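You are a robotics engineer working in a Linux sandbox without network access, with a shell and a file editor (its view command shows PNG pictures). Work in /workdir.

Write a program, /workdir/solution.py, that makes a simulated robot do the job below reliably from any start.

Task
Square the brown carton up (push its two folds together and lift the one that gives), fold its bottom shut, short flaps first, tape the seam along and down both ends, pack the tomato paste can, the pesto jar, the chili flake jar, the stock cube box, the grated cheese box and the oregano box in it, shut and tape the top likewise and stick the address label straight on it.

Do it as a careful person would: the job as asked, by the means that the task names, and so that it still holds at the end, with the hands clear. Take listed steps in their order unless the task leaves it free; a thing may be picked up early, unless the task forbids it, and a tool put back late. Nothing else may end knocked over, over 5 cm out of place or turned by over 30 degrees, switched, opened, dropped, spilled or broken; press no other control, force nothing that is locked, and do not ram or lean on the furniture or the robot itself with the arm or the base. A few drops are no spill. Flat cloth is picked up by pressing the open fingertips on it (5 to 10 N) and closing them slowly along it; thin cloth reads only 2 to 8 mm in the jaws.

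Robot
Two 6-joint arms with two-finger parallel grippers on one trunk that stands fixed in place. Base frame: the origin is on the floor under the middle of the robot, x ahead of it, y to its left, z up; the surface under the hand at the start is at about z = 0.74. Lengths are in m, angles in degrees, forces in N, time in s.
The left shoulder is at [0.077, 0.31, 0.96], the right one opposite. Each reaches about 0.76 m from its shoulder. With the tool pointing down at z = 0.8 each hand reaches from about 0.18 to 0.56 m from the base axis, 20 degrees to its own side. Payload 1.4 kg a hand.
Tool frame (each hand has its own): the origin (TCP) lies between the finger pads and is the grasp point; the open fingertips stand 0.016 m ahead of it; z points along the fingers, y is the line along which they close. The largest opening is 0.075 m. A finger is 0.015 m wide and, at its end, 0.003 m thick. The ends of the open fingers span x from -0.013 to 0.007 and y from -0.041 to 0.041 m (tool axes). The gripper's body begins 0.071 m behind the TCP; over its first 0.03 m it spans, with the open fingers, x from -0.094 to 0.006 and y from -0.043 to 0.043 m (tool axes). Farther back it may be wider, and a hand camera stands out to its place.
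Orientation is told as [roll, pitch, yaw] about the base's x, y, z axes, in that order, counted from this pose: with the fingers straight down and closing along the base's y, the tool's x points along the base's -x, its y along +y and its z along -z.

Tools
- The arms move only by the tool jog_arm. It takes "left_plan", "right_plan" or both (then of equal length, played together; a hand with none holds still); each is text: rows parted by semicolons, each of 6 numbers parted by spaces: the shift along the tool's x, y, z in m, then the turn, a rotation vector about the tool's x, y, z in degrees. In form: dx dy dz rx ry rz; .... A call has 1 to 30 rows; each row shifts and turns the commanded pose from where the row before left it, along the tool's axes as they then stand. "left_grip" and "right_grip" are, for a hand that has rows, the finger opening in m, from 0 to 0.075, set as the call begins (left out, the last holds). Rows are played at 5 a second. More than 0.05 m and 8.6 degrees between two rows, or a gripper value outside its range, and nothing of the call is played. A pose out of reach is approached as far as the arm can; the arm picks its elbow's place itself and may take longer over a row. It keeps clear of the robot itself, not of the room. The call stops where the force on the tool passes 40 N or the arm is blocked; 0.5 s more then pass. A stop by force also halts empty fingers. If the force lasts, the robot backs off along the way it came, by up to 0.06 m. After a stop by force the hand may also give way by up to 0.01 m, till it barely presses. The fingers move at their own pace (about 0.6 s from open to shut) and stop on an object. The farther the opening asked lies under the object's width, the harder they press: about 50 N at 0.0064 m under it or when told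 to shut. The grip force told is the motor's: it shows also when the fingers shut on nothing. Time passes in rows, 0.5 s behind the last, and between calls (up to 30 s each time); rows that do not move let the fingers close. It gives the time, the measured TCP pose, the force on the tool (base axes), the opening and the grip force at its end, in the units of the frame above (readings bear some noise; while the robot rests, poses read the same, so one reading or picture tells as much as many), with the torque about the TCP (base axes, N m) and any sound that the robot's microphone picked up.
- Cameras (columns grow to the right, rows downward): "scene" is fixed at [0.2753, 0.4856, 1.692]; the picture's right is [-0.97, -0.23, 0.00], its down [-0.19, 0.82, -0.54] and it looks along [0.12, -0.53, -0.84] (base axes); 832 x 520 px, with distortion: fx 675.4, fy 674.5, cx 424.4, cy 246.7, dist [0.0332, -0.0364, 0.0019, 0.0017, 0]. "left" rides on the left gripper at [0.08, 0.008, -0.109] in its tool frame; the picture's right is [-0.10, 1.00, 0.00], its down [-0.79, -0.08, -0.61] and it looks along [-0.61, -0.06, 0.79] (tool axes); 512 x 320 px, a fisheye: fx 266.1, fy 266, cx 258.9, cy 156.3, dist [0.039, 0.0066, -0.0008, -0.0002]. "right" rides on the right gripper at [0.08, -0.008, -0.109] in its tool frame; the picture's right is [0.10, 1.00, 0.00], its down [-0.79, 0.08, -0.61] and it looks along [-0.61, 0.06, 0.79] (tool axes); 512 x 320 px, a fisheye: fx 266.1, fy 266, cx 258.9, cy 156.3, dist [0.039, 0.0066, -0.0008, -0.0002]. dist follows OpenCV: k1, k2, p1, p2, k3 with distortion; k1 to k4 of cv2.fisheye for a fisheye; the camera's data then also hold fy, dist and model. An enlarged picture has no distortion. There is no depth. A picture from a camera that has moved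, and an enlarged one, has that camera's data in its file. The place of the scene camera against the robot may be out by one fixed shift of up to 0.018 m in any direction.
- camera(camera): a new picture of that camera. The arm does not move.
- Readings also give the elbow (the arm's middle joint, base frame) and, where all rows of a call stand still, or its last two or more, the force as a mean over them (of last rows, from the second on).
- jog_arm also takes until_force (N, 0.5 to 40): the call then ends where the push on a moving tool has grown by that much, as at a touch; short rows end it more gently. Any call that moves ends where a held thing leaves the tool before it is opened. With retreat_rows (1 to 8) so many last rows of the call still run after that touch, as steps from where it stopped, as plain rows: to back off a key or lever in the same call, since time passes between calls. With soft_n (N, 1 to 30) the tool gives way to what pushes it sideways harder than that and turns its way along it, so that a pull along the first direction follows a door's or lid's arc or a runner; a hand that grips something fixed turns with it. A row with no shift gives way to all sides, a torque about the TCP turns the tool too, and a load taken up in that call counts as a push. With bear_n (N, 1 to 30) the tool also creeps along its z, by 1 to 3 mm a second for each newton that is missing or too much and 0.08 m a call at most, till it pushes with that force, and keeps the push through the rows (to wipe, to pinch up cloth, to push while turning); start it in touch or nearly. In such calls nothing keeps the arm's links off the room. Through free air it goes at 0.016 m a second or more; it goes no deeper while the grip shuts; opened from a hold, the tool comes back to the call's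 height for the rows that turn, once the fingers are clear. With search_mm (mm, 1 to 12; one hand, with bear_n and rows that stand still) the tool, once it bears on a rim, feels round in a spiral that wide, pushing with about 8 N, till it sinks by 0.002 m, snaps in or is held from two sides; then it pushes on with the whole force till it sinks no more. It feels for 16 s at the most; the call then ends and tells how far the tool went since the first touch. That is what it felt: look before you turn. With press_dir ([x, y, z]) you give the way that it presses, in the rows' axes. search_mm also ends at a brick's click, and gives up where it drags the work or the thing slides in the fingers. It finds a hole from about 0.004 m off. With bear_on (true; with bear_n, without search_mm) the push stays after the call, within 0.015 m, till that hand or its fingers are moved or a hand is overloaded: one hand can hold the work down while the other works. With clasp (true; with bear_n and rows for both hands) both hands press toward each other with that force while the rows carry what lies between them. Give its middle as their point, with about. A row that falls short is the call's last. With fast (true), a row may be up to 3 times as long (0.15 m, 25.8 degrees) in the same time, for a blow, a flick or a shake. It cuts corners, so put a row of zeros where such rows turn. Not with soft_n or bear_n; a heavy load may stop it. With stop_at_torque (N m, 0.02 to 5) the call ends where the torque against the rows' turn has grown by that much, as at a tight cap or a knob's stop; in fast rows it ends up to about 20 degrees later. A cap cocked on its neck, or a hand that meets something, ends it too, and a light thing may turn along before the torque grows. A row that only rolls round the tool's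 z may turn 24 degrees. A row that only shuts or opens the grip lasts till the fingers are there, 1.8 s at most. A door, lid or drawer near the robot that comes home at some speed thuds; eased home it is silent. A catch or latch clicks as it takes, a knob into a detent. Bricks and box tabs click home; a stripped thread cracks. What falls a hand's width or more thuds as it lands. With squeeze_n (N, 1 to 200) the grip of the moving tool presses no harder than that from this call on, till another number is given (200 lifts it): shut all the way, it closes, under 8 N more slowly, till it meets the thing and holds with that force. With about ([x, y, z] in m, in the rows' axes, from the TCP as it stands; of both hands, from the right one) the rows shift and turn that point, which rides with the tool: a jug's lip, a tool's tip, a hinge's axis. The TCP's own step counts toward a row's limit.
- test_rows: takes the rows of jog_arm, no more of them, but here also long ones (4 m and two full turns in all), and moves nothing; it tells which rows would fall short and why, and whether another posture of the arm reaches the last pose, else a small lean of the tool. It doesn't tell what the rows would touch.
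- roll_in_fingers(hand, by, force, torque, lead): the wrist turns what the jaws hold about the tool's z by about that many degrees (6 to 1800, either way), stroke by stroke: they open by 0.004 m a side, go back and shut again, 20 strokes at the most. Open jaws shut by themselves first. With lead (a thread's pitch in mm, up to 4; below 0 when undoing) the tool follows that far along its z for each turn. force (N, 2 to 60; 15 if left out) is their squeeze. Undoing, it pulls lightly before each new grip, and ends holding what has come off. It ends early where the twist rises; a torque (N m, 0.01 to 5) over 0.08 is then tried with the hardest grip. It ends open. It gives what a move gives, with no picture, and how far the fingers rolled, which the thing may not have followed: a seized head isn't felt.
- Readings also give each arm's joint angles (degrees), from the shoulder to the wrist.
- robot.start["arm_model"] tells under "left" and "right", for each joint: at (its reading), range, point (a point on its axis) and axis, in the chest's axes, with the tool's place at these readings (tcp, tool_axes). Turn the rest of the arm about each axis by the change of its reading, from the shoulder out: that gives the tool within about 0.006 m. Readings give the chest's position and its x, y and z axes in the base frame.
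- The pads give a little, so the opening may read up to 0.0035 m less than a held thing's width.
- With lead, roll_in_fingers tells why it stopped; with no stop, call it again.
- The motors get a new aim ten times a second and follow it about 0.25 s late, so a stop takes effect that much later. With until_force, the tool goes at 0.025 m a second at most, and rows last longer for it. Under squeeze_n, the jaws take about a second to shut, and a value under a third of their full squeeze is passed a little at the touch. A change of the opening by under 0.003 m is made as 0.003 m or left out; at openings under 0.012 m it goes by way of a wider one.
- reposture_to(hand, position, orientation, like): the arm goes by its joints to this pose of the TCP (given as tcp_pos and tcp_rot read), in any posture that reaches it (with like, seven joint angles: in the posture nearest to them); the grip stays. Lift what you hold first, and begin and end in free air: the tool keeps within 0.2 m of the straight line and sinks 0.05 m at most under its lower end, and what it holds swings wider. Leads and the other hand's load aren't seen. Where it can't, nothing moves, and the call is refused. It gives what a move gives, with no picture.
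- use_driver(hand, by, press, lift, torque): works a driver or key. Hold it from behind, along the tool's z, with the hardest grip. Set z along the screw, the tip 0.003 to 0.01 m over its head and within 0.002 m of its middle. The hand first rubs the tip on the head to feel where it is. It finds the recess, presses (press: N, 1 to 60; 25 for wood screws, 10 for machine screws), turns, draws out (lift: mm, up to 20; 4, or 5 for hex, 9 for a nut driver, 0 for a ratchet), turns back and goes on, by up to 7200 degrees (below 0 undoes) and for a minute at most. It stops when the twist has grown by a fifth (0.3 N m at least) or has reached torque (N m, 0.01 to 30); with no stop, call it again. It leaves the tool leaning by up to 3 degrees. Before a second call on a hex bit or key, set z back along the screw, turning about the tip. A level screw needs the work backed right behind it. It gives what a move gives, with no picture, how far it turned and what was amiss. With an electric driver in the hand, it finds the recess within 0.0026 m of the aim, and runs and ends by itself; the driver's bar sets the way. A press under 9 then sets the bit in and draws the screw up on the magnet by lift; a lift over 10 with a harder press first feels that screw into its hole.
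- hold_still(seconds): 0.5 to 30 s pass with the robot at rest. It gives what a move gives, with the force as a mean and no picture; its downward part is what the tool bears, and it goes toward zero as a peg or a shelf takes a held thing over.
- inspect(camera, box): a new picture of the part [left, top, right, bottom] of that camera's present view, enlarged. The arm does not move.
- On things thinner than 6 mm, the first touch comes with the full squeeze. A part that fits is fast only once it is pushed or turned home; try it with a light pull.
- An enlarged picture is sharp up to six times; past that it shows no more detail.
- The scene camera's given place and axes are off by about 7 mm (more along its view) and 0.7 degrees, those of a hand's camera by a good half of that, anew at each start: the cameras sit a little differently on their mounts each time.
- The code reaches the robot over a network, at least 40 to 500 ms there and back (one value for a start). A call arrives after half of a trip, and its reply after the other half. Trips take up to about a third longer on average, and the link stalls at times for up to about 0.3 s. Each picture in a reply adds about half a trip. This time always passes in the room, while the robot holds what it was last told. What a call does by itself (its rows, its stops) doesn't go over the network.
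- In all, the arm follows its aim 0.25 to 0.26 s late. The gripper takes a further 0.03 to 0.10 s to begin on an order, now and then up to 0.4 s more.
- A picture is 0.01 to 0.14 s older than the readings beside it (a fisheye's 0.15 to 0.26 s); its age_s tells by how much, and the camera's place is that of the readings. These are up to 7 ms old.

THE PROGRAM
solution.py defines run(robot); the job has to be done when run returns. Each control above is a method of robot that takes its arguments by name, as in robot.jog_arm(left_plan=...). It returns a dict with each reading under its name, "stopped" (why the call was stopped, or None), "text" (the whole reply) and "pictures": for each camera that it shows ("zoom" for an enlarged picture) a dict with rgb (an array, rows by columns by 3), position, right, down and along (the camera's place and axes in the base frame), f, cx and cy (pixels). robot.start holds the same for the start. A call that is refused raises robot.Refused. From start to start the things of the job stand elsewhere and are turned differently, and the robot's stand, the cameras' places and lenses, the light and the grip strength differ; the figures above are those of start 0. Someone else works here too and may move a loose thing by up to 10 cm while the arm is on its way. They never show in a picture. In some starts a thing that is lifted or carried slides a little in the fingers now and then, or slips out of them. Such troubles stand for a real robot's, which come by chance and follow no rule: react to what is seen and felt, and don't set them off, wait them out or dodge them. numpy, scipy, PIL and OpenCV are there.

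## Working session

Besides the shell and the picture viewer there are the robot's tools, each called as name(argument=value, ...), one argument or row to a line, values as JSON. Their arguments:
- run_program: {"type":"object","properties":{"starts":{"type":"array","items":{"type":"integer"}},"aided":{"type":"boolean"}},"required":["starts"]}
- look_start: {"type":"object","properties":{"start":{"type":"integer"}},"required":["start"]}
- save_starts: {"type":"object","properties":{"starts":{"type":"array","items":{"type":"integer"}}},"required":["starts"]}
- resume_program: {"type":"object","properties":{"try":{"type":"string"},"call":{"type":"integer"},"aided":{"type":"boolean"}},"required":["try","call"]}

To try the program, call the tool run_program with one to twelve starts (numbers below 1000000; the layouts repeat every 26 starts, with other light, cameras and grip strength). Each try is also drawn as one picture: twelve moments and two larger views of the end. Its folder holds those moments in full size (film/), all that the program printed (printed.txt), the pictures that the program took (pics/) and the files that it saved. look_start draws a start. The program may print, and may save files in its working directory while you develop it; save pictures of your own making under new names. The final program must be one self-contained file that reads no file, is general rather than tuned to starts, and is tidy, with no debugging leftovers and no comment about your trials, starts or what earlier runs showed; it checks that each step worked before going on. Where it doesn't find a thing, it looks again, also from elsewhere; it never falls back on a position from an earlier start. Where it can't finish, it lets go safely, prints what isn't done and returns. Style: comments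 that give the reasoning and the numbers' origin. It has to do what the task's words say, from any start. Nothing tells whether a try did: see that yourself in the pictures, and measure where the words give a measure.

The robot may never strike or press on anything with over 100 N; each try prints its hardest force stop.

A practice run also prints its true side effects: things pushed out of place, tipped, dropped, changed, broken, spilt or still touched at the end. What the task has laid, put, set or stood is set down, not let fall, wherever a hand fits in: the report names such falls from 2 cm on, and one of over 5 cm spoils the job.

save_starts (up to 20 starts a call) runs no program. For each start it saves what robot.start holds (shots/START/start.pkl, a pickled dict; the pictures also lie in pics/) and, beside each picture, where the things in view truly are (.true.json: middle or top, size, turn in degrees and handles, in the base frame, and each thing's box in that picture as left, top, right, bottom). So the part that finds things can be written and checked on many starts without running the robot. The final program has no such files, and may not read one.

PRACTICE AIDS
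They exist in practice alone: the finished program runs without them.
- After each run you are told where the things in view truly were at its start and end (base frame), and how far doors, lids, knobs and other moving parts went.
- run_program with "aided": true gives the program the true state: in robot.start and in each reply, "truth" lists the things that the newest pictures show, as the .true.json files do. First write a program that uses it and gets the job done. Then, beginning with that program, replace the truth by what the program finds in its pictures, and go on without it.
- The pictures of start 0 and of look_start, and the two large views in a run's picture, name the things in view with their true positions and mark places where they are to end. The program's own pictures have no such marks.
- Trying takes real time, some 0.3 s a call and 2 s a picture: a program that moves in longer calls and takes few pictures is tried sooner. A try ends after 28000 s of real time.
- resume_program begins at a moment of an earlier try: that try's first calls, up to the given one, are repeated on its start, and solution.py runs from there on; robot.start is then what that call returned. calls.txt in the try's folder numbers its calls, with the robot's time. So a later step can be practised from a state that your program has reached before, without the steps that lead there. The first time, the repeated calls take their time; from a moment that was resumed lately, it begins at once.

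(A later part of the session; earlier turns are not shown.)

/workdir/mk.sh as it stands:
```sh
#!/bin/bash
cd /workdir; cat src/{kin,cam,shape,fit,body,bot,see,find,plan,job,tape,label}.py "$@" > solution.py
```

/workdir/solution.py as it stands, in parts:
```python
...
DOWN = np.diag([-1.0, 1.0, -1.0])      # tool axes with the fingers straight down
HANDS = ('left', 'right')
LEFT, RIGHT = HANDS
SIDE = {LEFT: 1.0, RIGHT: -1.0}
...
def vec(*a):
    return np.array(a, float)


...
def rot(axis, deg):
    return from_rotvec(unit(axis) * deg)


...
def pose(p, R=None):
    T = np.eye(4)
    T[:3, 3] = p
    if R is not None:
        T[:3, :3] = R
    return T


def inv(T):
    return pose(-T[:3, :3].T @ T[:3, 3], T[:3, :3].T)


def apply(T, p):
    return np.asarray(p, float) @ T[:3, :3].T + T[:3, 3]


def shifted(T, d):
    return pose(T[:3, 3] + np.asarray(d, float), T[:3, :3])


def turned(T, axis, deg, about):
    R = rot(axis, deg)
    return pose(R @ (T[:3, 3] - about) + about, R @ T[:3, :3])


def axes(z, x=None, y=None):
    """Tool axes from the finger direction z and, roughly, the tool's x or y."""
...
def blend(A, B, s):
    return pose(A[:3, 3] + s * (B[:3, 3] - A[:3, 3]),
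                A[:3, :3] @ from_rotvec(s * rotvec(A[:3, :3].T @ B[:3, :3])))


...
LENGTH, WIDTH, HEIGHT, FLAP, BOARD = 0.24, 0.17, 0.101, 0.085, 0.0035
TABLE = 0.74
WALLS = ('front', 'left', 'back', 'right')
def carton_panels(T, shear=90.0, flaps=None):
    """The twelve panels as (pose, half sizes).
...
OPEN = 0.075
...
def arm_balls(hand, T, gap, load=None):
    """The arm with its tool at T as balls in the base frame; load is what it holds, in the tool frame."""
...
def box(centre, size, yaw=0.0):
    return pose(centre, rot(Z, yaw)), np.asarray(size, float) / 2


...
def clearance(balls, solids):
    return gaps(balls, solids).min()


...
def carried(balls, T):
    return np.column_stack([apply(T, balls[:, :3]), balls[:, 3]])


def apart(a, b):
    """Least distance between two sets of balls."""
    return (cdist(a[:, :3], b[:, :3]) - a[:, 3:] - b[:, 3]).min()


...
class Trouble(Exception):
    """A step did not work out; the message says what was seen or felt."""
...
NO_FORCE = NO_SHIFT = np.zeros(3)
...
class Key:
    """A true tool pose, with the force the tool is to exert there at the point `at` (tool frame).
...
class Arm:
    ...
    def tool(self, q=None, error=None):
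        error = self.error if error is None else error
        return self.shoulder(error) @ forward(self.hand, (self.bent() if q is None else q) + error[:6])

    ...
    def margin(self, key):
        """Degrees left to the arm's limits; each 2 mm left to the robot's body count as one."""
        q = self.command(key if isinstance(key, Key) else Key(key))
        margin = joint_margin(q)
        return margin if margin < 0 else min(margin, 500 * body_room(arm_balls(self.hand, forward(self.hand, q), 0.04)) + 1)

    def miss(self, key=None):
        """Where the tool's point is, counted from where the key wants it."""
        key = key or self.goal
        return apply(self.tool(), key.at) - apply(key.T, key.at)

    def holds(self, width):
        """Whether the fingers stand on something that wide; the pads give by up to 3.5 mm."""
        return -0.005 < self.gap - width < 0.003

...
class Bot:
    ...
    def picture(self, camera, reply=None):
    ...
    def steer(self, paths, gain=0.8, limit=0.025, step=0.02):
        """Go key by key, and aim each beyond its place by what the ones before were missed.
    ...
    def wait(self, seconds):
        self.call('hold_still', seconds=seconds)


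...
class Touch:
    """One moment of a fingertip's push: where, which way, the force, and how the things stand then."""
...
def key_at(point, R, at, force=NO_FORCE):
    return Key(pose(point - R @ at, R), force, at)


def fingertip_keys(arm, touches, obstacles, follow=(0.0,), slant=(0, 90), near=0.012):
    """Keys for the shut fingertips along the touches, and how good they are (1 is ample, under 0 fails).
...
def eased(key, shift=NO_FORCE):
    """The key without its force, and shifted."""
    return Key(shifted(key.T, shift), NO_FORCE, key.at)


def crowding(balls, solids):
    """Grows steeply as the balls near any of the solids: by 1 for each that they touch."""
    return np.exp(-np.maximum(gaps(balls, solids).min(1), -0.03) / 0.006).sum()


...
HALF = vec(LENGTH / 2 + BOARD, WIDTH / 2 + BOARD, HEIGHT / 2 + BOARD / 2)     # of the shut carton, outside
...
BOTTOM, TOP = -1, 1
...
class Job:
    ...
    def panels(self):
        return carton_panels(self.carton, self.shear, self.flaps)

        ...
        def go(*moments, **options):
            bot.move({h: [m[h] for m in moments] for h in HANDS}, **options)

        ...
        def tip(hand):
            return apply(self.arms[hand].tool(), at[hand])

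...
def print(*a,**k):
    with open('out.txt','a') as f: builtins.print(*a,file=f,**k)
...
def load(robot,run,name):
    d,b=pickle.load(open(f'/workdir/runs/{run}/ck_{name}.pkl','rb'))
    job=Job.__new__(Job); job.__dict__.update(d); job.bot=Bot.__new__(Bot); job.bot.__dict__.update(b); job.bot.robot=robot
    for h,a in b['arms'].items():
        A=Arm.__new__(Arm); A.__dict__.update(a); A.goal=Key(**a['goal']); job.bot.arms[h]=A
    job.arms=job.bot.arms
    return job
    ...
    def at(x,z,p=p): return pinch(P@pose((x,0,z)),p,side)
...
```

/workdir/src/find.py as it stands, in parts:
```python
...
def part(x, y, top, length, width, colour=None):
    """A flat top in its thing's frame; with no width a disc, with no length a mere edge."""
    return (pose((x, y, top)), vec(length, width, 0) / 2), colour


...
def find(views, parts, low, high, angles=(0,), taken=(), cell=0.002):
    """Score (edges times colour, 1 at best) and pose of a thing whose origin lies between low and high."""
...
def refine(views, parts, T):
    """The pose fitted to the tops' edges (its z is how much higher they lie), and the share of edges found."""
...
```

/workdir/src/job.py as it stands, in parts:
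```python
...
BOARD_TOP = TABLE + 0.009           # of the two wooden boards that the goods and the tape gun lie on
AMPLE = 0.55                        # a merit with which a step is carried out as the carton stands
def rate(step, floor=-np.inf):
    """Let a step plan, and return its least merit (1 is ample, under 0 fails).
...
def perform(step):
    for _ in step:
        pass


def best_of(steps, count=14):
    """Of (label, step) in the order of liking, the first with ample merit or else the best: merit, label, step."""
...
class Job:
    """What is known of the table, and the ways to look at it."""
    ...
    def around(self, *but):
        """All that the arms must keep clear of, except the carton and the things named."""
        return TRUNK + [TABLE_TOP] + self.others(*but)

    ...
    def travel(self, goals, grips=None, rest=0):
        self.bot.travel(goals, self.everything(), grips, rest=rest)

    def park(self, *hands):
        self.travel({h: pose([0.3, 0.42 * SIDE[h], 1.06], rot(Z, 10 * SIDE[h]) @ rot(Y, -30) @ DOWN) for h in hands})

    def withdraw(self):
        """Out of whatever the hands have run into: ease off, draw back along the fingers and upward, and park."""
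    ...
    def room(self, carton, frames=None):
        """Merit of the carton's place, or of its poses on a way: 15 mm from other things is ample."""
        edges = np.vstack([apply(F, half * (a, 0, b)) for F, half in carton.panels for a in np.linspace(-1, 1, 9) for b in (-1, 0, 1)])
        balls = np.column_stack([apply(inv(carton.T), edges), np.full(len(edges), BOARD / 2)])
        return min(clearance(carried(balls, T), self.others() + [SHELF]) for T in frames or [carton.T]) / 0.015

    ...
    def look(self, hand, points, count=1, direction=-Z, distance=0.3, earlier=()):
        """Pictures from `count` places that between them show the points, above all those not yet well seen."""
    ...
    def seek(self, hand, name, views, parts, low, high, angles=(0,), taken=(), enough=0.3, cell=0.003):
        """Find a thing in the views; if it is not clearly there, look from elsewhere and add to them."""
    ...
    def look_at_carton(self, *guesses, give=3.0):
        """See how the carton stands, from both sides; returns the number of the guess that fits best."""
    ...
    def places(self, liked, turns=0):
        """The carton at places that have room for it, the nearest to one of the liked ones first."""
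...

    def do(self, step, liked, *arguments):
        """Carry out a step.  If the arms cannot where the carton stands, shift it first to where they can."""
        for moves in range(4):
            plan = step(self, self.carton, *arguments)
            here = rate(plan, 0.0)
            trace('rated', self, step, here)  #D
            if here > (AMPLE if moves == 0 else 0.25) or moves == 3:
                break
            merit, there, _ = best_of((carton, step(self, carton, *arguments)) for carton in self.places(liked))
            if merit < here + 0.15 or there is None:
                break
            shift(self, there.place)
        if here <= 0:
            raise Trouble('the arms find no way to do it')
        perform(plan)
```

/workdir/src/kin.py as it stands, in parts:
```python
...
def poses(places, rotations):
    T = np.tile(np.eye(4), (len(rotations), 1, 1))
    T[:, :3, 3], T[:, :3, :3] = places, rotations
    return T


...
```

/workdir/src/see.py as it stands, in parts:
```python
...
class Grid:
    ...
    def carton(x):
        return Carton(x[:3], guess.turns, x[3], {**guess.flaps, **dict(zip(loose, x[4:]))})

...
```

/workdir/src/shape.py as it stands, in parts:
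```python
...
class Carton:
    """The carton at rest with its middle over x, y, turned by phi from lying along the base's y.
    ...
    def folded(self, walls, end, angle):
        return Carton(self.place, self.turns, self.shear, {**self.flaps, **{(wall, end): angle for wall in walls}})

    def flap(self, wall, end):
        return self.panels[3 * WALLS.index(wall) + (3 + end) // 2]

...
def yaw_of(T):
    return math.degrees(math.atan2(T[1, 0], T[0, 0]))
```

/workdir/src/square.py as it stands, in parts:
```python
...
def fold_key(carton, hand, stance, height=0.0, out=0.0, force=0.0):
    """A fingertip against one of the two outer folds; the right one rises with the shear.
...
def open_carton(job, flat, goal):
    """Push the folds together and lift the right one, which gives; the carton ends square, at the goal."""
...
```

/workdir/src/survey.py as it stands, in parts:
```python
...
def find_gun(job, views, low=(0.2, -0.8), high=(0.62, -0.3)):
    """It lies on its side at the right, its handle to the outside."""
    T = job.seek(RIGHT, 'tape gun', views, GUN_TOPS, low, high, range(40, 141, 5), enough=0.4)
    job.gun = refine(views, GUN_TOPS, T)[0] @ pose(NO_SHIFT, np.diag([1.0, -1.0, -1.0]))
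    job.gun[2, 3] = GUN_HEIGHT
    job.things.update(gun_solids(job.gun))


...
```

```bash
cd /workdir && cat > src/turn.py <<'E'


# By the way the carton rests: where the fingertips take it to tip it (back from its middle, and up), and
# their squeeze.  10 N would shear it flat while its bottom is open; once that is taped, they hold better.
TUMBLES = {0: (0.032, 0.0, 5.5), 1: (0.052, 0.005, 12), 2: (0.034, 0.0, 12)}
# Likewise to slide it: under its middle, so that it does not tip.
SLIDES = {0: (-0.03, 5.5), 1: (-0.02, 8), 2: (-0.03, 10), 3: (0.0, 12)}


def clasp(job, carton, frames, spot, squeeze):
    """Take the end walls between the fingertips, at `spot` from the middle, and lead the carton through the poses."""
    bot, keys = job.bot, {}
    yield job.room(carton, frames[1:]) + 0.5
    held = spot @ carton.T[:3, :3]
    held[0] = -held[1] / math.tan(math.radians(carton.shear))
    boxes = [carton_panels(T, carton.shear, carton.flaps) for T in frames]
    for hand in (RIGHT, LEFT):
        touches = [Touch(apply(T, held + SIDE[hand] * HALF[0] * X), -SIDE[hand] * T[:3, 0], -SIDE[hand] * squeeze * T[:3, 0],
                         panels, T[:3, :3] @ frames[0][:3, :3].T) for T, panels in zip(frames, boxes)]
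        # Fingers that point straight at a wall skid off it; slanted by 42 degrees or more they hold.
        keys[hand], merit = fingertip_keys(job.arms[hand], touches, job.around(), (0.0, 0.3, 0.6), slant=(42, 90))
        yield merit
    yield
    out = {h: SIDE[h] * carton.along for h in HANDS}
    job.travel({h: eased(keys[h][0], 0.016 * out[h]).T for h in HANDS}, {h: 0.0 for h in HANDS})
    # The walls lean by some millimetres, so close in till the two tips together lag behind their aims.
    for depth in np.arange(0.0, 0.025, 0.005):
        bot.move({h: [eased(keys[h][0], -depth * out[h])] for h in HANDS}, step=0.005)
        felt = {h: job.arms[h].miss(keys[h][0]) @ out[h] for h in HANDS}
        if sum(felt.values()) + 2 * depth > 0.007:
            break
    else:
        raise Trouble('the fingertips met no carton')
    trace('note', job, 'felt', felt)  #D
    keys = {h: [Key(shifted(k.T, felt[h] * SIDE[h] * T[:3, 0]), k.force, k.at) for k, T in zip(keys[h], frames)] for h in HANDS}
    bot.move({h: keys[h][:1] for h in HANDS})
    for i in range(1, len(frames), 4):
        bot.move({h: keys[h][i:i + 4] for h in HANDS}, step=0.012, turn=4)
        trace('spy', job)  #D
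        tips = [apply(job.arms[h].tool(), keys[h][0].at) for h in HANDS]
        if np.linalg.norm(tips[0] - tips[1]) < LENGTH - 0.03:
            raise Trouble('the carton has slipped from the fingertips')
    bot.move({h: [eased(keys[h][-1]), eased(keys[h][-1], 0.016 * SIDE[h] * frames[-1][:3, 0])] for h in HANDS}, step=0.008)


def slide(job, carton, goal):
    height, squeeze = SLIDES[carton.turns]
    return clasp(job, carton, [blend(carton.T, goal.T, s) for s in np.linspace(0, 1, 6)], height * Z, squeeze)


def tumble(job, carton, goal):
    """Tip the carton a quarter turn away from the robot.

    The tips take it behind its middle.  As they rise, its weight turns it between them with its far lower
    edge trailing on the table; that edge swings through under the tips, and as they sink again it takes
    the carton the rest of the way.
    """
    back, up, squeeze = TUMBLES[carton.turns]
    T, u, ahead = carton.T, carton.along, carton.across
    edge = vec(*carton.place[:2], TABLE) + ahead * ((carton.corners - carton.middle) @ ahead).max()
    spot = up * Z - back * ahead
    held, lever = spot @ T[:3, :3], edge - carton.middle - spot
    over = math.degrees(math.atan2(lever @ ahead, -lever[2]))

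    def tipped(tilt, share=1.0):
        return turned(turned(T, u, tilt, edge), Z, share * (goal.place[2] - carton.place[2]), edge)

    def landing(tilt):
        return shifted(tipped(tilt), (goal.middle - tipped(90)[:3, 3]) * (1, 1, 0))

    yield (apply(landing(90) @ inv(T), [edge + s * u for s in (-HALF[0], HALF[0])])[:, 0].min() - job.table_edge) / 0.01
    swung = min(90.0, over + 27)
    way = (apply(landing(swung), held) - carton.middle - spot) * (1, 1, 0)
    frames = []
    for tilt in np.linspace(0, over, 9):
        share = np.clip((tilt - 5) / (over - 5), 0, 1)
        F = tipped(tilt, share)
        frames.append(shifted(F, (carton.middle + spot - apply(F, held)) * (1, 1, 0) + share * (way + 0.007 * Z)))
    frames.append(shifted(landing(swung), apply(frames[-1], held) - apply(landing(swung), held)))
    frames += [landing(tilt) for tilt in np.linspace(swung, 90, 1 + int((95 - swung) / 6))]
    yield from clasp(job, carton, frames + [shifted(frames[-1], -0.002 * Z)], spot, squeeze)


def tip_over(job, carton, liked):
    """Tumble the carton towards one of the liked places, but by no more than the trailing edge lets it be steered."""
    near = [np.r_[place[0], carton.place[1:] + np.clip(place[1:] - carton.place[1:], (-0.05, -12), (0.05, 12))] for place in liked]
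    merit, goal, step = best_of(((goal, tumble(job, carton, goal)) for goal in job.places(near, 1)), 6)
    yield merit
    yield
    trace('note', job, 'tumble', carton.place, goal.place, merit)  #D
    job.expect(step, goal, carton.at((carton.place + goal.place) / 2))


def turn_to(job, turns, liked):
    for _ in range(6):
        if job.carton.turns == turns:
            return
        job.do(tip_over, [(job.table_edge + 0.17, -0.08, 0)], np.array(liked, float))
    raise Trouble('the carton does not tip over')
E
cat > src/flaps.py <<'E'


SET = 0.6                           # share of a fold that a crease keeps
CREASE = 1.6                        # N m that a metre of crease takes to fold
HEEL = vec(-0.095, 0, -0.042)       # the fingers' rear corner, tool frame


def flap_pushes(carton, wall, end, angles, aside=NO_SHIFT, reach=0.066):
    """The touches that fold a flap through these angles, `reach` from its crease and `aside` from its middle."""
    moments = CREASE * (LENGTH if wall in LONG else WIDTH) * np.interp(angles - angles[0], (0, 10, 50), (0, 0.65, 1))
    touches = []
    for angle, moment in zip(angles, moments):
        state = carton.folded([wall], end, angle)
        F = state.flap(wall, end)[0]
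        push = end * F[:3, 1]
        touches.append(Touch(apply(F, (0, -end * BOARD / 2, reach - FLAP / 2)) + aside, push, moment / reach * push,
                             state.panels, rot(F[:3, 0], -angle * end)))
    return touches


def flap_keys(job, hand, touches, obstacles=()):
    return fingertip_keys(job.arms[hand], touches, job.around() + list(obstacles), (0, 0.3, 0.6), slant=(-20, 90), near=0.025)


def before(keys, touches, i=0):
    return eased(keys[i], -0.016 * touches[i].push)


def let_rise(keys, touches, i):
    """Back along a push as far as its moment i, and away from the flap."""
    return [eased(key) for key in keys[i:][::-1]] + [before(keys, touches, i)]


def fold(job, carton, walls, end, angle):
    """Fold two opposite flaps in to that angle and let them take a set.

    The carton slides, tips and shears at a fraction of the force that a flap needs, so both hands
    push at once, each on the middle of its flap.
    """
    walls = sorted(walls, key=lambda wall: -carton.flap(wall, end)[0][1, 3])
    starts = [carton.angle(wall, end) for wall in walls]
    advance = (angle - min(starts)) * np.linspace(0, 1, 14) ** 1.25
    one, other = (carton.panels[3 * WALLS.index(wall)][0][:3, 3] for wall in walls)
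    fence = pose(carton.middle + 0.22 * Z, axes(Z, x=one - other)), vec(0.001, 0.1, 0.15)       # keeps the hands apart
    keys, touches, back = {}, {}, {}
    for hand, wall, start in zip(HANDS, walls, starts):
        angles = np.minimum(start + advance, angle)
        touches[hand] = flap_pushes(carton, wall, end, angles)
        keys[hand], merit = flap_keys(job, hand, touches[hand], [fence])
        yield merit
        back[hand] = let_rise(keys[hand], touches[hand], np.argmax(angles > SET * angle - 12))
    yield

    def push():
        job.travel({h: before(keys[h], touches[h]).T for h in HANDS}, {h: 0.0 for h in HANDS})
        job.bot.steer(keys)
        trace('spy', job)  #D
        job.bot.wait(9)
        job.bot.move(back)
        yield

    job.expect(push(), carton.folded(walls, end, SET * angle), carton)


def close_top(job, carton):
    """Fold the long top flaps over the short ones, which spring up too far for them to pass.

    The right hand holds both short flaps down, one under its fingertips and one under their heel, till
    the left has the far flap part way over them; then it folds the near flap against the left's hold.
    """
    bot, right = job.bot, job.arms[RIGHT]
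    near, far = sorted(LONG, key=lambda wall: carton.flap(wall, TOP)[0][0, 3])
    flat = carton.folded(SHORT, TOP, 92)

    def hold(aside, lean, height, force=0.0):
        R = rot(Z, carton.place[2] + 90) @ rot(X, lean) @ rot(Y, -39) @ np.diag([1.0, -1.0, -1.0])
        point = carton.middle + (HEIGHT / 2 - BOARD / 2 + height) * Z + aside * carton.across
        return key_at(point, R, (vec(-0.005, 0, 0.016) + HEEL) / 2, -force * Z)

    sweep = [carton.folded([wall], TOP, angle).flap(wall, TOP) for wall, angle in ((far, 0), (far, 15), (far, 30), (far, 42), (near, -8))]
    merit, *stance = max((min(min(right.margin(hold(*stance, h, 12)) / 12, clearance(right.balls(hold(*stance, h).T, 0), sweep) / 0.015)
                              for h in (-0.012, 0.05)), *stance)
                         for stance in itertools.product(np.arange(-0.04, 0, 0.005), range(-24, 1, 4)))
    yield merit
    holder = functools.partial(hold, *stance)
    far_pushes = flap_pushes(flat, far, TOP, vec(0, 4, 10, 17, 25, 33, 42, 52, 62, 72, 82, 90), 0.015 * carton.along)
    for touch in far_pushes[:7]:
        touch.avoid = np.vstack([right.balls(holder(h).T, 0) for h in (-0.012, 0.04)])
    far_pushes[-1].boxes = far_pushes[-1].boxes + [flat.folded([near], TOP, a).flap(near, TOP) for a in (30, 50, 70)]
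    far_pushes[-1].force = -12 * Z
    far_keys, merit = flap_keys(job, LEFT, far_pushes)
    yield merit
    near_pushes = flap_pushes(flat.folded([far], TOP, 90), near, TOP, 90 * np.linspace(0, 1, 10) ** 1.25, -0.015 * carton.along)
    for touch in near_pushes:
        touch.avoid = job.arms[LEFT].balls(far_keys[-1].T, 0)
    near_keys, merit = flap_keys(job, RIGHT, near_pushes)
    yield merit
    yield

    def push():
        job.travel({RIGHT: holder(0.11).T, LEFT: before(far_keys, far_pushes).T}, {h: 0.0 for h in HANDS})
        bot.move({RIGHT: [holder(0.05)]})
        bot.steer({RIGHT: [holder(*moment) for moment in ((0.045, 0), (0.03, 3), (0.015, 5.5), (0, 7), (-0.009, 8), (-0.009, 8))]})
        bot.steer({LEFT: far_keys[:7]})
        trace('spy', job)  #D
        job.carton = flat.folded([far], TOP, 42)
        bot.move({RIGHT: [holder(0.0, 5), holder(0.02), holder(0.11)]})
        job.travel({RIGHT: before(near_keys, near_pushes).T})
        bot.steer({LEFT: far_keys[6:]})
        bot.steer({RIGHT: near_keys})
        trace('spy', job)  #D
        bot.wait(8)
        bot.move({LEFT: let_rise(far_keys, far_pushes, 6), RIGHT: let_rise(near_keys, near_pushes, 5)})
        yield

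    job.expect(push(), flat.folded(LONG, TOP, SET * 90), carton)


def fold_till_set(job, step, liked, walls, end, least_angle, *arguments):
    for _ in range(3):
        job.do(step, liked, *arguments)
        if min(job.carton.angle(wall, end) for wall in walls) > least_angle:
            return
    raise Trouble('the flaps do not stay folded')
E
python3 - <<'E'
s=open('/workdir/src/job.py').read()
old=s[s.index("    def do(self"):]
new='''    def expect(self, step, *outcomes):
        """Carry out a planned step, and then see which of the outcomes it had."""
        try:
            perform(step)
            self.carton = outcomes[0]
        except Trouble as trouble:
            print('Backing off:', trouble)
            self.withdraw()
        self.look_at_carton(*outcomes)

    def do(self, step, liked, *arguments):
        """Carry out a step.  If the arms cannot where the carton stands, slide it first to where they can."""
        def by_way_of(there):
            yield from itertools.takewhile(lambda merit: merit is not None, step(self, there, *arguments))
            yield from slide(self, self.carton, there)

        for moves in range(4):
            plan = step(self, self.carton, *arguments)
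            here = rate(plan, 0.0)
            trace('note', self, step.__name__, self.carton.place, here)  #D
            if here > (AMPLE if moves == 0 else 0.25) or moves == 3:
                break
            merit, there, move = best_of((carton, by_way_of(carton)) for carton in self.places(liked))
            if there is None or merit < here + 0.15 and here > 0:
                break
            trace('note', self, 'slide', there.place, merit)  #D
            self.expect(move, there, self.carton)
        if here <= 0:
            raise Trouble('the arms find no way to do it')
        perform(plan)
'''
open('/workdir/src/job.py','w').write(s.replace(old,new))
E
cat > src/tape.py <<'E'


# The tape gun in its own frame, which is the tool's frame for a plain grip on the handle from above.
ROLLER, ROLLER_RADIUS, ROLL, ROLL_RADIUS = vec(0.189, 0.03, -0.006), 0.014, vec(0.085, -0.027, -0.006), 0.055
GUN = np.array([(x, 0, -0.006, 0.017) for x in np.arange(-0.085, 0.02, 0.015)]
               + [(*(ROLL + rot(Z, a) @ vec(0.03, 0, z)), 0.026) for a in range(0, 360, 36) for z in (-0.008, 0.008)]
               + [(x, y, z, r) for x, y, r in ((0.189, 0.03, 0.014), (0.165, 0.02, 0.014), (0.18, 0.0, 0.012))
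                  for z in (-0.024, -0.006, 0.012)])
GUN_WEIGHT, GUN_MIDDLE, HANDLE = 4.5, vec(0.07, -0.015, -0.006), 0.022
GUN_HEIGHT = BOARD_TOP + 0.023      # of that frame while the gun lies on its board


def gun_solids(F):
    """Handle, roll and head of the gun lying at F."""
    return {'gun handle': (F @ pose((-0.037, 0, -0.006)), vec(0.066, 0.012, 0.016)),
            'gun roll': (F @ pose(ROLL), vec(ROLL_RADIUS, 0, 0.029)),
            'gun head': (F @ pose((0.17, 0.012, -0.006)), vec(0.035, 0.033, 0.029))}


GUN_PARTS = tuple(gun_solids(np.eye(4)))


def least_tilt(arm, *frames):
    """The least lean of the hand along the handle with which it reaches the gun at these places."""
    for tilt in range(0, 46, 3):
        if min(arm.margin(shifted(F @ pose(NO_SHIFT, rot(Y, -tilt)), h * Z)) for F in frames for h in (0, 0.05)) > 3:
            return tilt
    raise Trouble('the tape gun lies out of reach')


def look_at_gun(job):
    points = apply(job.gun, [(x, y, -0.03) for x in (-0.1, -0.04, 0.02, 0.08, 0.12) for y in (-0.06, 0.01)])
    find_gun(job, job.look(RIGHT, points, 2, distance=0.26), job.gun[:2, 3] - 0.13, job.gun[:2, 3] + 0.13)


def take_gun(job, tilt):
    """Grip the handle from above, the hand leaning along it by `tilt`; returns the tool's pose in the gun's frame."""
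    arm, grip = job.arms[RIGHT], pose(NO_SHIFT, rot(Y, -tilt))
    T = job.gun @ grip
    job.travel({RIGHT: shifted(T, 0.075 * Z)}, {RIGHT: 0.06}, rest=2)
    if find([job.bot.picture(RIGHT)], GUN_TOPS[:1], job.gun[:2, 3] - 0.006, job.gun[:2, 3] + 0.006, [yaw_of(job.gun)])[0] < 0.25:
        raise Trouble('the tape gun has been moved')
    job.bot.steer({RIGHT: [Key(shifted(T, h * Z)) for h in (0.045, 0.02, 0.0)]})
    job.bot.move({RIGHT: [arm.goal]}, {RIGHT: 0.0}, rest=5, squeeze_n=200)
    if not arm.holds(HANDLE):
        job.bot.move({RIGHT: [arm.goal]}, {RIGHT: 0.06}, rest=4)
        raise Trouble('the fingers did not close on the handle of the tape gun')
    for name in GUN_PARTS:
        del job.things[name]
    arm.load, arm.weight = carried(GUN, inv(grip)), (GUN_WEIGHT, apply(inv(grip), GUN_MIDDLE))
    return grip


def lay_gun(job, F, grip):
    """Lower the gun from just over F and let go."""
    arm, T = job.arms[RIGHT], F @ grip
    job.bot.steer({RIGHT: [Key(shifted(T, h * Z)) for h in (0.015, 0.008, 0.003)]}, step=0.01)
    arm.weight = None
    job.bot.move({RIGHT: [T]}, step=0.004)
    job.bot.move({RIGHT: [T]}, {RIGHT: 0.06}, rest=4)
    arm.load, job.gun = None, F
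    job.things.update(gun_solids(F))
    job.bot.move({RIGHT: [shifted(T, 0.075 * Z)]})


def shift_gun(job, F):
    """Move the gun a little on its board."""
    start = job.gun
    grip = take_gun(job, least_tilt(job.arms[RIGHT], start, F))
    job.bot.move({RIGHT: [shifted(start @ grip, 0.015 * Z), shifted(F @ grip, 0.015 * Z)]}, step=0.01)
    lay_gun(job, F, grip)


def nearer_place(job):
    """The nearest place on its board where the hand can take the gun from straight above."""
    others = job.others('gun board', *GUN_PARTS) + job.carton.panels
    options = []
    for along, aside, turn in itertools.product(np.arange(0, 0.101, 0.01), (0, 0.01, 0.02), range(0, 26, 5)):
        F = turned(job.gun @ pose((along, -aside, 0)), Z, -turn, apply(job.gun, ROLL + (along, -aside, 0)))
        if min(job.arms[RIGHT].margin(shifted(F, h * Z)) for h in (0, 0.05)) > 5:
            options.append((along + aside + turn / 500 + 0.1 * crowding(carried(GUN, F), others), F))
    if not options:
        raise Trouble('the tape gun lies out of reach')
    return min(options, key=first)[1]


def roller_keys(carton):
    """The roller's way: up the right wall and onto the flaps, along the seam, down the left wall, and the cut.

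    The gun is drawn handle first, at 10 to 105 degrees to the card: steeper, its blade touches, which is
    what cuts the tape in the end.  Tape takes from about 4 N on.  A roller that pushes over an edge would
    drag the carton along, so it goes round the edges in the air.
    """
    u, ahead = carton.along, carton.across
    wall, top = HALF[0] + ROLLER_RADIUS, HALF[2] + ROLLER_RADIUS + 0.001

    def key(s, h, angle, force=0.0, normal=NO_FORCE):
        k = key_at(carton.middle + s * u + h * Z, axes(ahead, x=-rot(ahead, angle) @ u), ROLLER, force * normal)
        k.firm = normal
        return k

    low = -0.006                    # 58 mm under the edge; a longer tail does not come off the roll in one piece
    up = [key(-wall - 0.02, low, 100), key(-wall, low, 100, 0, u), key(-wall, low, 100, 7, u)]
    up += [key(-wall, h, 100, 6, u) for h in (0.006, 0.02, 0.034, 0.046)]
    up += [key(-wall, 0.05, 100), key(0.003 - wall, top - 0.002, 100), key(0.012 - wall, top + 0.003, 100)]
    up += [key(s, top, angle, force, -Z) for s, angle, force in ((-0.116, 100, 0), (-0.115, 100, 5), (-0.098, 95, 9), (-0.08, 90, 10))]
    along = [key(s, top, np.interp(s, (-0.08, 0, 0.1), (90, 58, 32)), 10, -Z) for s in np.linspace(-0.06, 0.1, 8)]
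    along += [key(0.106, top, 24, 8, -Z), key(0.11, top, 15, 5, -Z), key(0.117, top, 15), key(0.13, top + 0.002, 15),
              key(wall + 0.005, top - 0.003, 15), key(wall + 0.008, 0.045, 15), key(wall + 0.006, 0.04, 15)]
    down = [key(wall, 0.04, 15, force, -u) for force in (0, 2, 4, 6)]
    down += [key(wall, h, 15, 6, -u) for h in np.arange(0.032, -0.02, -0.008)] + [key(wall, -0.016, 15, 2, -u)]
    cut = [key(wall, -0.016, a, 1, -u) for a in (24, 32, 38, 44, 50)] + [key(wall + 0.03, -0.01, 50), key(wall + 0.04, 0.06, 45)]
    return up, along, down, cut


def tape(job, carton, end):
    """Tape the seam of the end that is up, while the left hand holds flaps and carton."""
    bot, left, right = job.bot, job.arms[LEFT], job.arms[RIGHT]
    shut = carton.folded(WALLS, end, 90.0)
    up, along, down, cut = roller_keys(carton)
    probes = [up[0], up[2], up[6], up[-1], along[3], along[7], along[-1], down[3], down[-2], cut[4], cut[-1]]
    yield min(right.margin(key) for key in probes) / 8
    balls = [arm_balls(RIGHT, key.T, HANDLE, GUN) for key in probes]
    others = job.around(*GUN_PARTS)
    yield min(clearance(b, others) for b in balls) / 0.012
    top = carton.middle + HALF[2] * Z

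    # The left hand first holds both long flaps down, a fingertip on each, till the tape has taken hold of them.
    def straddle(pitch, twist):
        R = rot(Z, twist) @ axes(rot(carton.across, -pitch) @ -Z, y=carton.across)
        keys = [key_at(top + h * Z, R, vec(0.007, 0, 0.016), -f * Z) for h, f in ((0.07, 0), (0.04, 0), (0.02, 8), (0.001, 16))]
        own = arm_balls(LEFT, keys[-1].T, OPEN)
        return min(1.2, left.margin(keys[0]) / 10, left.margin(keys[-1]) / 10, clearance(own, others) / 0.02,
                   (min(apart(own, b) for b in balls[:4]) - 0.01) / 0.02), keys

    merit, hold = max((straddle(pitch, twist) for pitch in (35, 25, 45) for twist in (0, -15, 15, -30)), key=first)
    yield merit
    # Later it presses on the taped top, or the roller would push the carton away from the last wall.
    touch = Touch(top + 0.01 * carton.along, -Z, -12 * Z, shut.panels)
    touch.avoid = np.vstack(balls[6:9])
    (press,), merit = fingertip_keys(left, [touch], others)
    yield merit
    yield

    def draw():
        job.travel({LEFT: hold[0].T}, {LEFT: OPEN})
        bot.move({LEFT: hold[1:]}, step=0.01)
        job.carton = shut
        trace('spy', job)  #D
        grip = take_gun(job, 0)
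        bot.move({RIGHT: [shifted(job.gun, 0.03 * Z), shifted(job.gun, 0.075 * Z)]}, step=0.01)
        try:
            job.travel({RIGHT: up[0].T})
            bot.steer({RIGHT: up}, 0.6, 0.035, 0.008)
            trace('spy', job)  #D
            bot.move({LEFT: [eased(hold[-1]), eased(hold[-1], 0.05 * Z + 0.03 * carton.along)]})
            job.park(LEFT)
            bot.steer({RIGHT: along}, 0.6, 0.035, 0.008)
            trace('spy', job)  #D
            job.travel({LEFT: eased(press, 0.02 * Z).T}, {LEFT: 0.0})
            bot.move({LEFT: [eased(press, -0.003 * Z), press]}, step=0.008)
            bot.steer({RIGHT: down}, 0.6, 0.035, 0.008)
            trace('spy', job)  #D
            bot.move({LEFT: [eased(press), eased(press, 0.02 * Z)]})
            job.park(LEFT)
            bot.steer({RIGHT: cut}, 0.6, 0.035, 0.008)
        except Trouble as trouble:
            print('Backing off:', trouble)
            job.withdraw()
        job.travel({RIGHT: shifted(job.gun, 0.075 * Z)})
        bot.move({RIGHT: [shifted(job.gun, 0.03 * Z)]})
        lay_gun(job, job.gun, grip)
        yield

    job.expect(draw(), shut, carton)
E
cat > src/pack.py <<'E'


# Size (mm; no width: round), the colour of the top, and the slot in the carton: mm along and across from
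# its middle, turn of the thing and lean of the hand (degrees), and the grip's shift along the thing (mm).
# Between the upright flaps the hand has only 10 mm to spare; this order and these slots are what leaves
# it most room, by a search over the models of hand, carton and goods.
GOODS = {'stock cube box': ((66, 42, 30), YELLOW, (-70, -32, 13, 35, 18)),
         'grated cheese box': ((60, 45, 58), BLUE, (-73, 30, -4, 35, 15)),
         'tomato paste can': ((53, 0, 62), METAL, (69, -42, -33, -20, 0)),
         'pesto jar': ((54, 0, 66), GREEN, (46, 30, 18, -12, 0)),
         'oregano box': ((56, 36, 50), WHITE, (4, -28, 3, 7, -4)),
         'chili flake jar': ((42, 0, 70), ORANGE, (-12, 27, -3, 6, 0))}
FLOOR = TABLE + 2 * BOARD


def half_of(name):
    return np.array(GOODS[name][0]) / 2000


def tops_of(name, foot):
    """What to look for.  The can's lid only mirrors the room, so it is known by its red side."""
    (length, width, height), colour = 2 * half_of(name), GOODS[name][1]
    return [part(0, 0, foot + height, length, width, colour)] + [part(0, 0, foot + 0.01, length, 0, RED)] * (colour == METAL)


def find_goods(job, views, low, high):
    """The goods that are not yet packed; the pale ones last, when the others' places are ruled out."""
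    taken = []
    for name in sorted(set(GOODS) - set(job.packed), key=lambda n: (GOODS[n][1] == WHITE, GOODS[n][1] == METAL, n)):
        half, parts = half_of(name), tops_of(name, BOARD_TOP)
        T = job.seek(LEFT, name, views, parts, low, high, range(0, 180, 10) if half[1] else (0,), taken, 0.27, 0.002)
        T = refine(views, parts[:1], T)[0]
        job.things[name] = shifted(T, (BOARD_TOP + half[2] - T[2, 3]) * Z), half
        taken.append(job.things[name])


def grip_on(solid, azimuth, lean, offset=0.0):
    T, half = solid
    R = rot(Z, azimuth)
    return pose(T[:3, 3] + (half[2] - 0.005) * Z + offset * R[:, 0], R @ rot(Y, lean) @ np.diag([1.0, -1.0, -1.0]))


def slot(carton, name, change=(0, 0, 0, 0)):
    """The thing in its slot, and the tool's pose on it."""
    along, across, yaw, lean, offset = GOODS[name][2]
    Q, half = rot(Z, carton.place[2] + 90), half_of(name)
    yaw += carton.place[2] + 90 + change[2]
    solid = pose(vec(*carton.place[:2], FLOOR + half[2]) + Q @ vec(along / 1000 + change[0], across / 1000 + change[1], 0), rot(Z, yaw)), half
    return solid, grip_on(solid, yaw, lean + change[3], offset / 1000)


def pack(job, carton):
    arm = job.arms[LEFT]
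    grips = [slot(carton, name)[1] for name in GOODS if name not in job.packed]
    yield min(arm.margin(shifted(T, h * Z)) for T in grips for h in (0, 0.06)) / 5
    yield
E
cat > src/main.py <<'E'
E
sed -i 's/plan,job,tape,label}/plan,job,survey,square,turn,flaps,tape,pack,label,main}/' mk.sh
cat > off.py <<'E'
# offline header: solution.py's names + lay(n) -> Job with true things, no robot
import os,sys,pickle,builtins,json,glob,time
os.makedirs('/workdir/tmp/dry',exist_ok=True); os.chdir('/workdir/tmp/dry')
for _f in 'kin cam shape fit body bot see find plan job survey square turn flaps tape pack label main'.split(): exec(compile(open(f'/workdir/src/{_f}.py').read(),f'/workdir/src/{_f}.py','exec'))
def trace(*a): pass
np.set_printoptions(precision=3,suppress=True,linewidth=170)
LAY=[n for n in range(25) if n!=23]
EDGE={0:25,1:30,2:30,3:30,4:30,5:25,6:25,8:30,9:25,10:25,11:30,12:25,13:25,15:30,16:30,17:35,18:25,19:35,20:25,21:25,22:35}
def layout_truth(n):
    if n==7: return pickle.load(open('/workdir/runs/033_start7/ck_survey.pkl','rb'))[1]['truth']
    return json.load(open(glob.glob('/workdir/runs/07[89]_start%d/truth.json'%n)[0]))
def lay(n,empty=False):
    class R: start=pickle.load(open(f'/workdir/shots/{n}/start.pkl','rb'))
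    job=Job(R); T=job.T=layout_truth(n); job.things={}; g=T['goods board']['centre']
    job.table_edge=EDGE.get(n,5*round((g[0]-0.205)*20))/100
    for k,name in (('goods board','goods board'),('packing board','gun board'),('label feeder','feeder')):
        if k in T: t=T[k]; job.things[name]=box(t['centre'],t['size'],t['yaw'])
    for k in GOODS: job.things[k]=pose(T[k]['centre'],rot(Z,T[k]['yaw'])),half_of(k)
    t=T['red tape gun']; job.gun=pose(vec(*t['centre'])+rot(Z,t['yaw']-90)@vec(0.0164,-0.049,-0.006),rot(Z,t['yaw']-180)@DOWN); job.things.update(gun_solids(job.gun))
    t=T['address label']; job.label=pose(t['centre'],rot(Z,t['yaw']+90))@pose((-0.057,0,0)); job.things['label']=job.label@pose((0.015,0,0)),vec(0.015,0.038,0.002)
    c=T.get('carton leaflet',dict(centre=[job.table_edge+0.575,g[1]-0.3],yaw=-90))
    job.things['card']=(pose([*c['centre'][:2],TABLE],rot(Z,c['yaw']+90))@pose([-0.096,0,0],rot(Y,25))@pose([0.02,0,0.15]),vec(0.02,0.22,0.15))
    c=T['brown carton']; job.carton=Carton(vec(*c['centre'][:2],c['yaw']+90)-0.085*rot(Z,c['yaw']+90)[:,1])
    if empty: job.things={'card':box((1.2,0,0.9),(0.1,0.1,0.1))}; job.table_edge=0.2
    return job
E
cat > tmp/p1.py <<'E'
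exec(open('/workdir/off.py').read())
for n in LAY[int(sys.argv[1])::2]:
    job=lay(n); flat=job.carton; t0=time.time()
    goals = sorted((flat.place * (1, 1, share) + (x, y, 0) for x in np.arange(-0.06, 0.061, 0.03) for y in np.arange(-0.06, 0.031, 0.03) for share in (1, 0.5, 0)),
        key=lambda goal: np.linalg.norm((goal - flat.place) * (1, 1, 0.001)) + 0.5 * np.linalg.norm((goal - (job.table_edge + 0.14, -0.06, 0)) * (1, 1, 0.004)))
    merit, goal, step = best_of(((goal, open_carton(job, flat, goal)) for goal in goals), 75)
    print(n,job.table_edge,flat.place,goal,'%.2f'%merit,step and step.gi_frame.f_locals['stance'].values(),'gb',job.things['goods board'][0][:2,3],'%.0fs'%(time.time()-t0),flush=True)
E
cat > par2.sh <<'E'
#!/bin/bash
export OMP_NUM_THREADS=1; cd /workdir; f=$1; shift
python3 $f 0 "$@" > tmp/a.txt 2>&1 & python3 $f 1 "$@" > tmp/b.txt 2>&1; wait; cat tmp/a.txt tmp/b.txt | sort -n -s -k1,1
E
chmod +x par2.sh; ./par2.sh tmp/p1.py | sed 's/dict_values//'
```

```text
0 0.25 [ 0.389 -0.209 -4.   ] [ 0.389 -0.209 -4.   ] 0.00 ([(14, 0), (12, 50)]) gb [0.456 0.162] 14s
1 0.3 [ 0.472 -0.154  7.   ] [ 0.472 -0.154  7.   ] 0.95 ([(20, 20), (12, 20)]) gb [0.507 0.215] 0s
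2 0.3 [  0.464  -0.221 -13.   ] [  0.464  -0.221 -13.   ] 0.93 ([(20, 20), (12, 30)]) gb [0.588 0.175] 0s
3 0.3 [ 0.498 -0.003 -9.   ] None 0.00 None gb [0.544 0.384] 13s
4 0.3 [ 0.49  -0.025  0.   ] None 0.00 None gb [0.486 0.304] 9s
5 0.25 [ 0.44  -0.167 28.   ] [ 0.44  -0.167 14.   ] 0.97 ([(20, 10), (12, 10)]) gb [0.464 0.182] 0s
6 0.25 [ 0.437 -0.004  4.   ] None 0.00 None gb [0.41  0.332] 10s
7 0.25 [ 0.458 -0.2    5.   ] [ 0.458 -0.2    5.   ] 0.97 ([(20, 0), (12, 10)]) gb [0.448 0.19 ] 0s
8 0.3 [ 0.478 -0.191 -8.   ] [ 0.478 -0.191 -8.   ] 0.93 ([(20, 10), (12, 30)]) gb [0.522 0.183] 0s
9 0.25 [ 0.509 -0.086 19.   ] None 0.00 None gb [0.459 0.267] 13s
10 0.25 [ 0.455 -0.014 25.   ] [ 0.455 -0.014 12.5  ] 0.95 ([(20, 20), (12, 20)]) gb [0.44  0.337] 0s
11 0.3 [ 0.448 -0.17  -6.   ] [ 0.448 -0.17  -6.   ] 0.69 ([(20, 0), (12, 50)]) gb [0.518 0.215] 0s
12 0.25 [ 0.499 -0.047 25.   ] [ 0.499 -0.047 12.5  ] 0.95 ([(20, 20), (12, 20)]) gb [0.461 0.323] 0s
13 0.25 [ 0.469 -0.191 35.   ] [ 0.469 -0.191 17.5  ] 0.55 ([(20, 0), (12, 20)]) gb [0.451 0.172] 9s
14 0.25 [ 0.365 -0.123  2.   ] [ 0.365 -0.123  2.   ] 0.95 ([(8, 10), (12, 0)]) gb [0.469 0.22 ] 0s
15 0.3 [ 0.509 -0.038  9.   ] [ 0.509 -0.038  9.   ] 0.93 ([(20, 40), (12, 30)]) gb [0.49  0.309] 0s
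16 0.3 [  0.493  -0.12  -11.   ] [  0.493  -0.12  -11.   ] 0.65 ([(20, 10), (12, 50)]) gb [0.48  0.249] 0s
17 0.35 [ 0.505 -0.075  8.   ] [ 0.505 -0.075  4.   ] 0.94 ([(14, 30), (12, 20)]) gb [0.553 0.261] 0s
18 0.25 [ 0.479 -0.044 11.   ] [ 0.479 -0.044 11.   ] 0.95 ([(8, 10), (12, 20)]) gb [0.465 0.31 ] 0s
19 0.35 [ 0.497 -0.023  1.   ] None 0.00 None gb [0.556 0.313] 14s
20 0.25 [ 0.475 -0.168 26.   ] [ 0.475 -0.168 26.   ] 0.95 ([(20, 20), (12, 20)]) gb [0.461 0.171] 0s
21 0.25 [ 0.433 -0.066  4.   ] [ 0.433 -0.066  4.   ] 0.91 ([(8, 30), (12, 30)]) gb [0.445 0.27 ] 0s
22 0.35 [  0.509  -0.061 -12.   ] [ 0.509 -0.061 -6.   ] 0.90 ([(20, 20), (12, 40)]) gb [0.548 0.319] 0s
24 0.2 [ 0.39  -0.075  0.   ] [ 0.39  -0.075  0.   ] 0.74 ([(8, 40), (12, 0)]) gb [0.415 0.26 ] 0s
```

```bash
cd /workdir && cat > tmp/p2.py <<'E'
exec(open('/workdir/off.py').read())
for n in (0,3,4,6,9,19,13):
    job=lay(n); flat=job.carton
    for hand,tilt,gap in ((LEFT,8,0.),(RIGHT,12,OPEN)):
        s=''
        for lean in (0,20,40):
            k=fold_key(flat,hand,(tilt,lean),0.002,0.012); arm=job.arms[hand]; b=arm.balls(k.T,gap); c,name=min((clearance(b,[o]),nm) for nm,o in job.things.items())
            s+=' | m%.0f/%.0f %s %d'%(arm.margin(k),arm.margin(fold_key(Carton(flat.place,0,88),hand,(tilt,lean),0.002,0,5)),name[:9],1000*c)
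        print(n,hand[0],s)
    print('   room',job.room(flat)*15,job.room(Carton(flat.place,0,90))*15,job.room(Carton(flat.place+0.06*flat.along,0,135))*15)
E
python3 tmp/p2.py
```

```text
0 l  | m33/31 grated ch 22 | m53/55 grated ch 26 | m40/44 stock cub 31
0 r  | m49/22 gun head -13 | m36/45 gun head -10 | m23/38 gun head -4
   room 11.892153079304734 79.14939441910538 75.03941990714642
3 l  | m5/6 grated ch 38 | m48/46 grated ch 33 | m61/59 goods boa 33
3 r  | m43/5 gun head -19 | m66/39 gun head -14 | m43/70 gun head -7
   room 4.4058850961169895 78.00686013102839 80.28063566888713
4 l  | m28/28 pesto jar -8 | m69/63 pesto jar -9 | m50/55 pesto jar -4
4 r  | m29/1 gun head 6 | m72/38 gun head 0 | m47/68 gun head 0
   room 13.373962328172995 93.5571563775799 35.66265714364231
6 l  | m52/58 pesto jar -6 | m53/55 pesto jar -9 | m31/36 pesto jar -6
6 r  | m44/15 feeder 31 | m62/45 feeder 37 | m39/59 label 59
   room 13.787275041447069 92.23160981272795 39.10803991329092
9 l  | m51/51 grated ch 2 | m65/69 grated ch 18 | m48/55 grated ch 31
9 r  | m-28/-37 feeder -16 | m25/16 feeder -16 | m63/62 feeder -17
   room 2.1935634569026656 68.72728660026772 38.57681465604236
19 l  | m27/27 grated ch 0 | m68/63 goods boa 9 | m51/56 goods boa 8
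19 r  | m24/-14 gun head -5 | m67/34 gun head -4 | m50/70 gun head -4
   room 28.638026746013484 108.92456941280935 47.76160273817404
13 l  | m40/38 chili fla 29 | m26/41 chili fla 42 | m15/39 chili fla 68
13 r  | m-37/-38 feeder 44 | m8/15 label 8 | m39/44 label -5
   room 6.132777428243129 51.361861485532124 38.514674740098805
```

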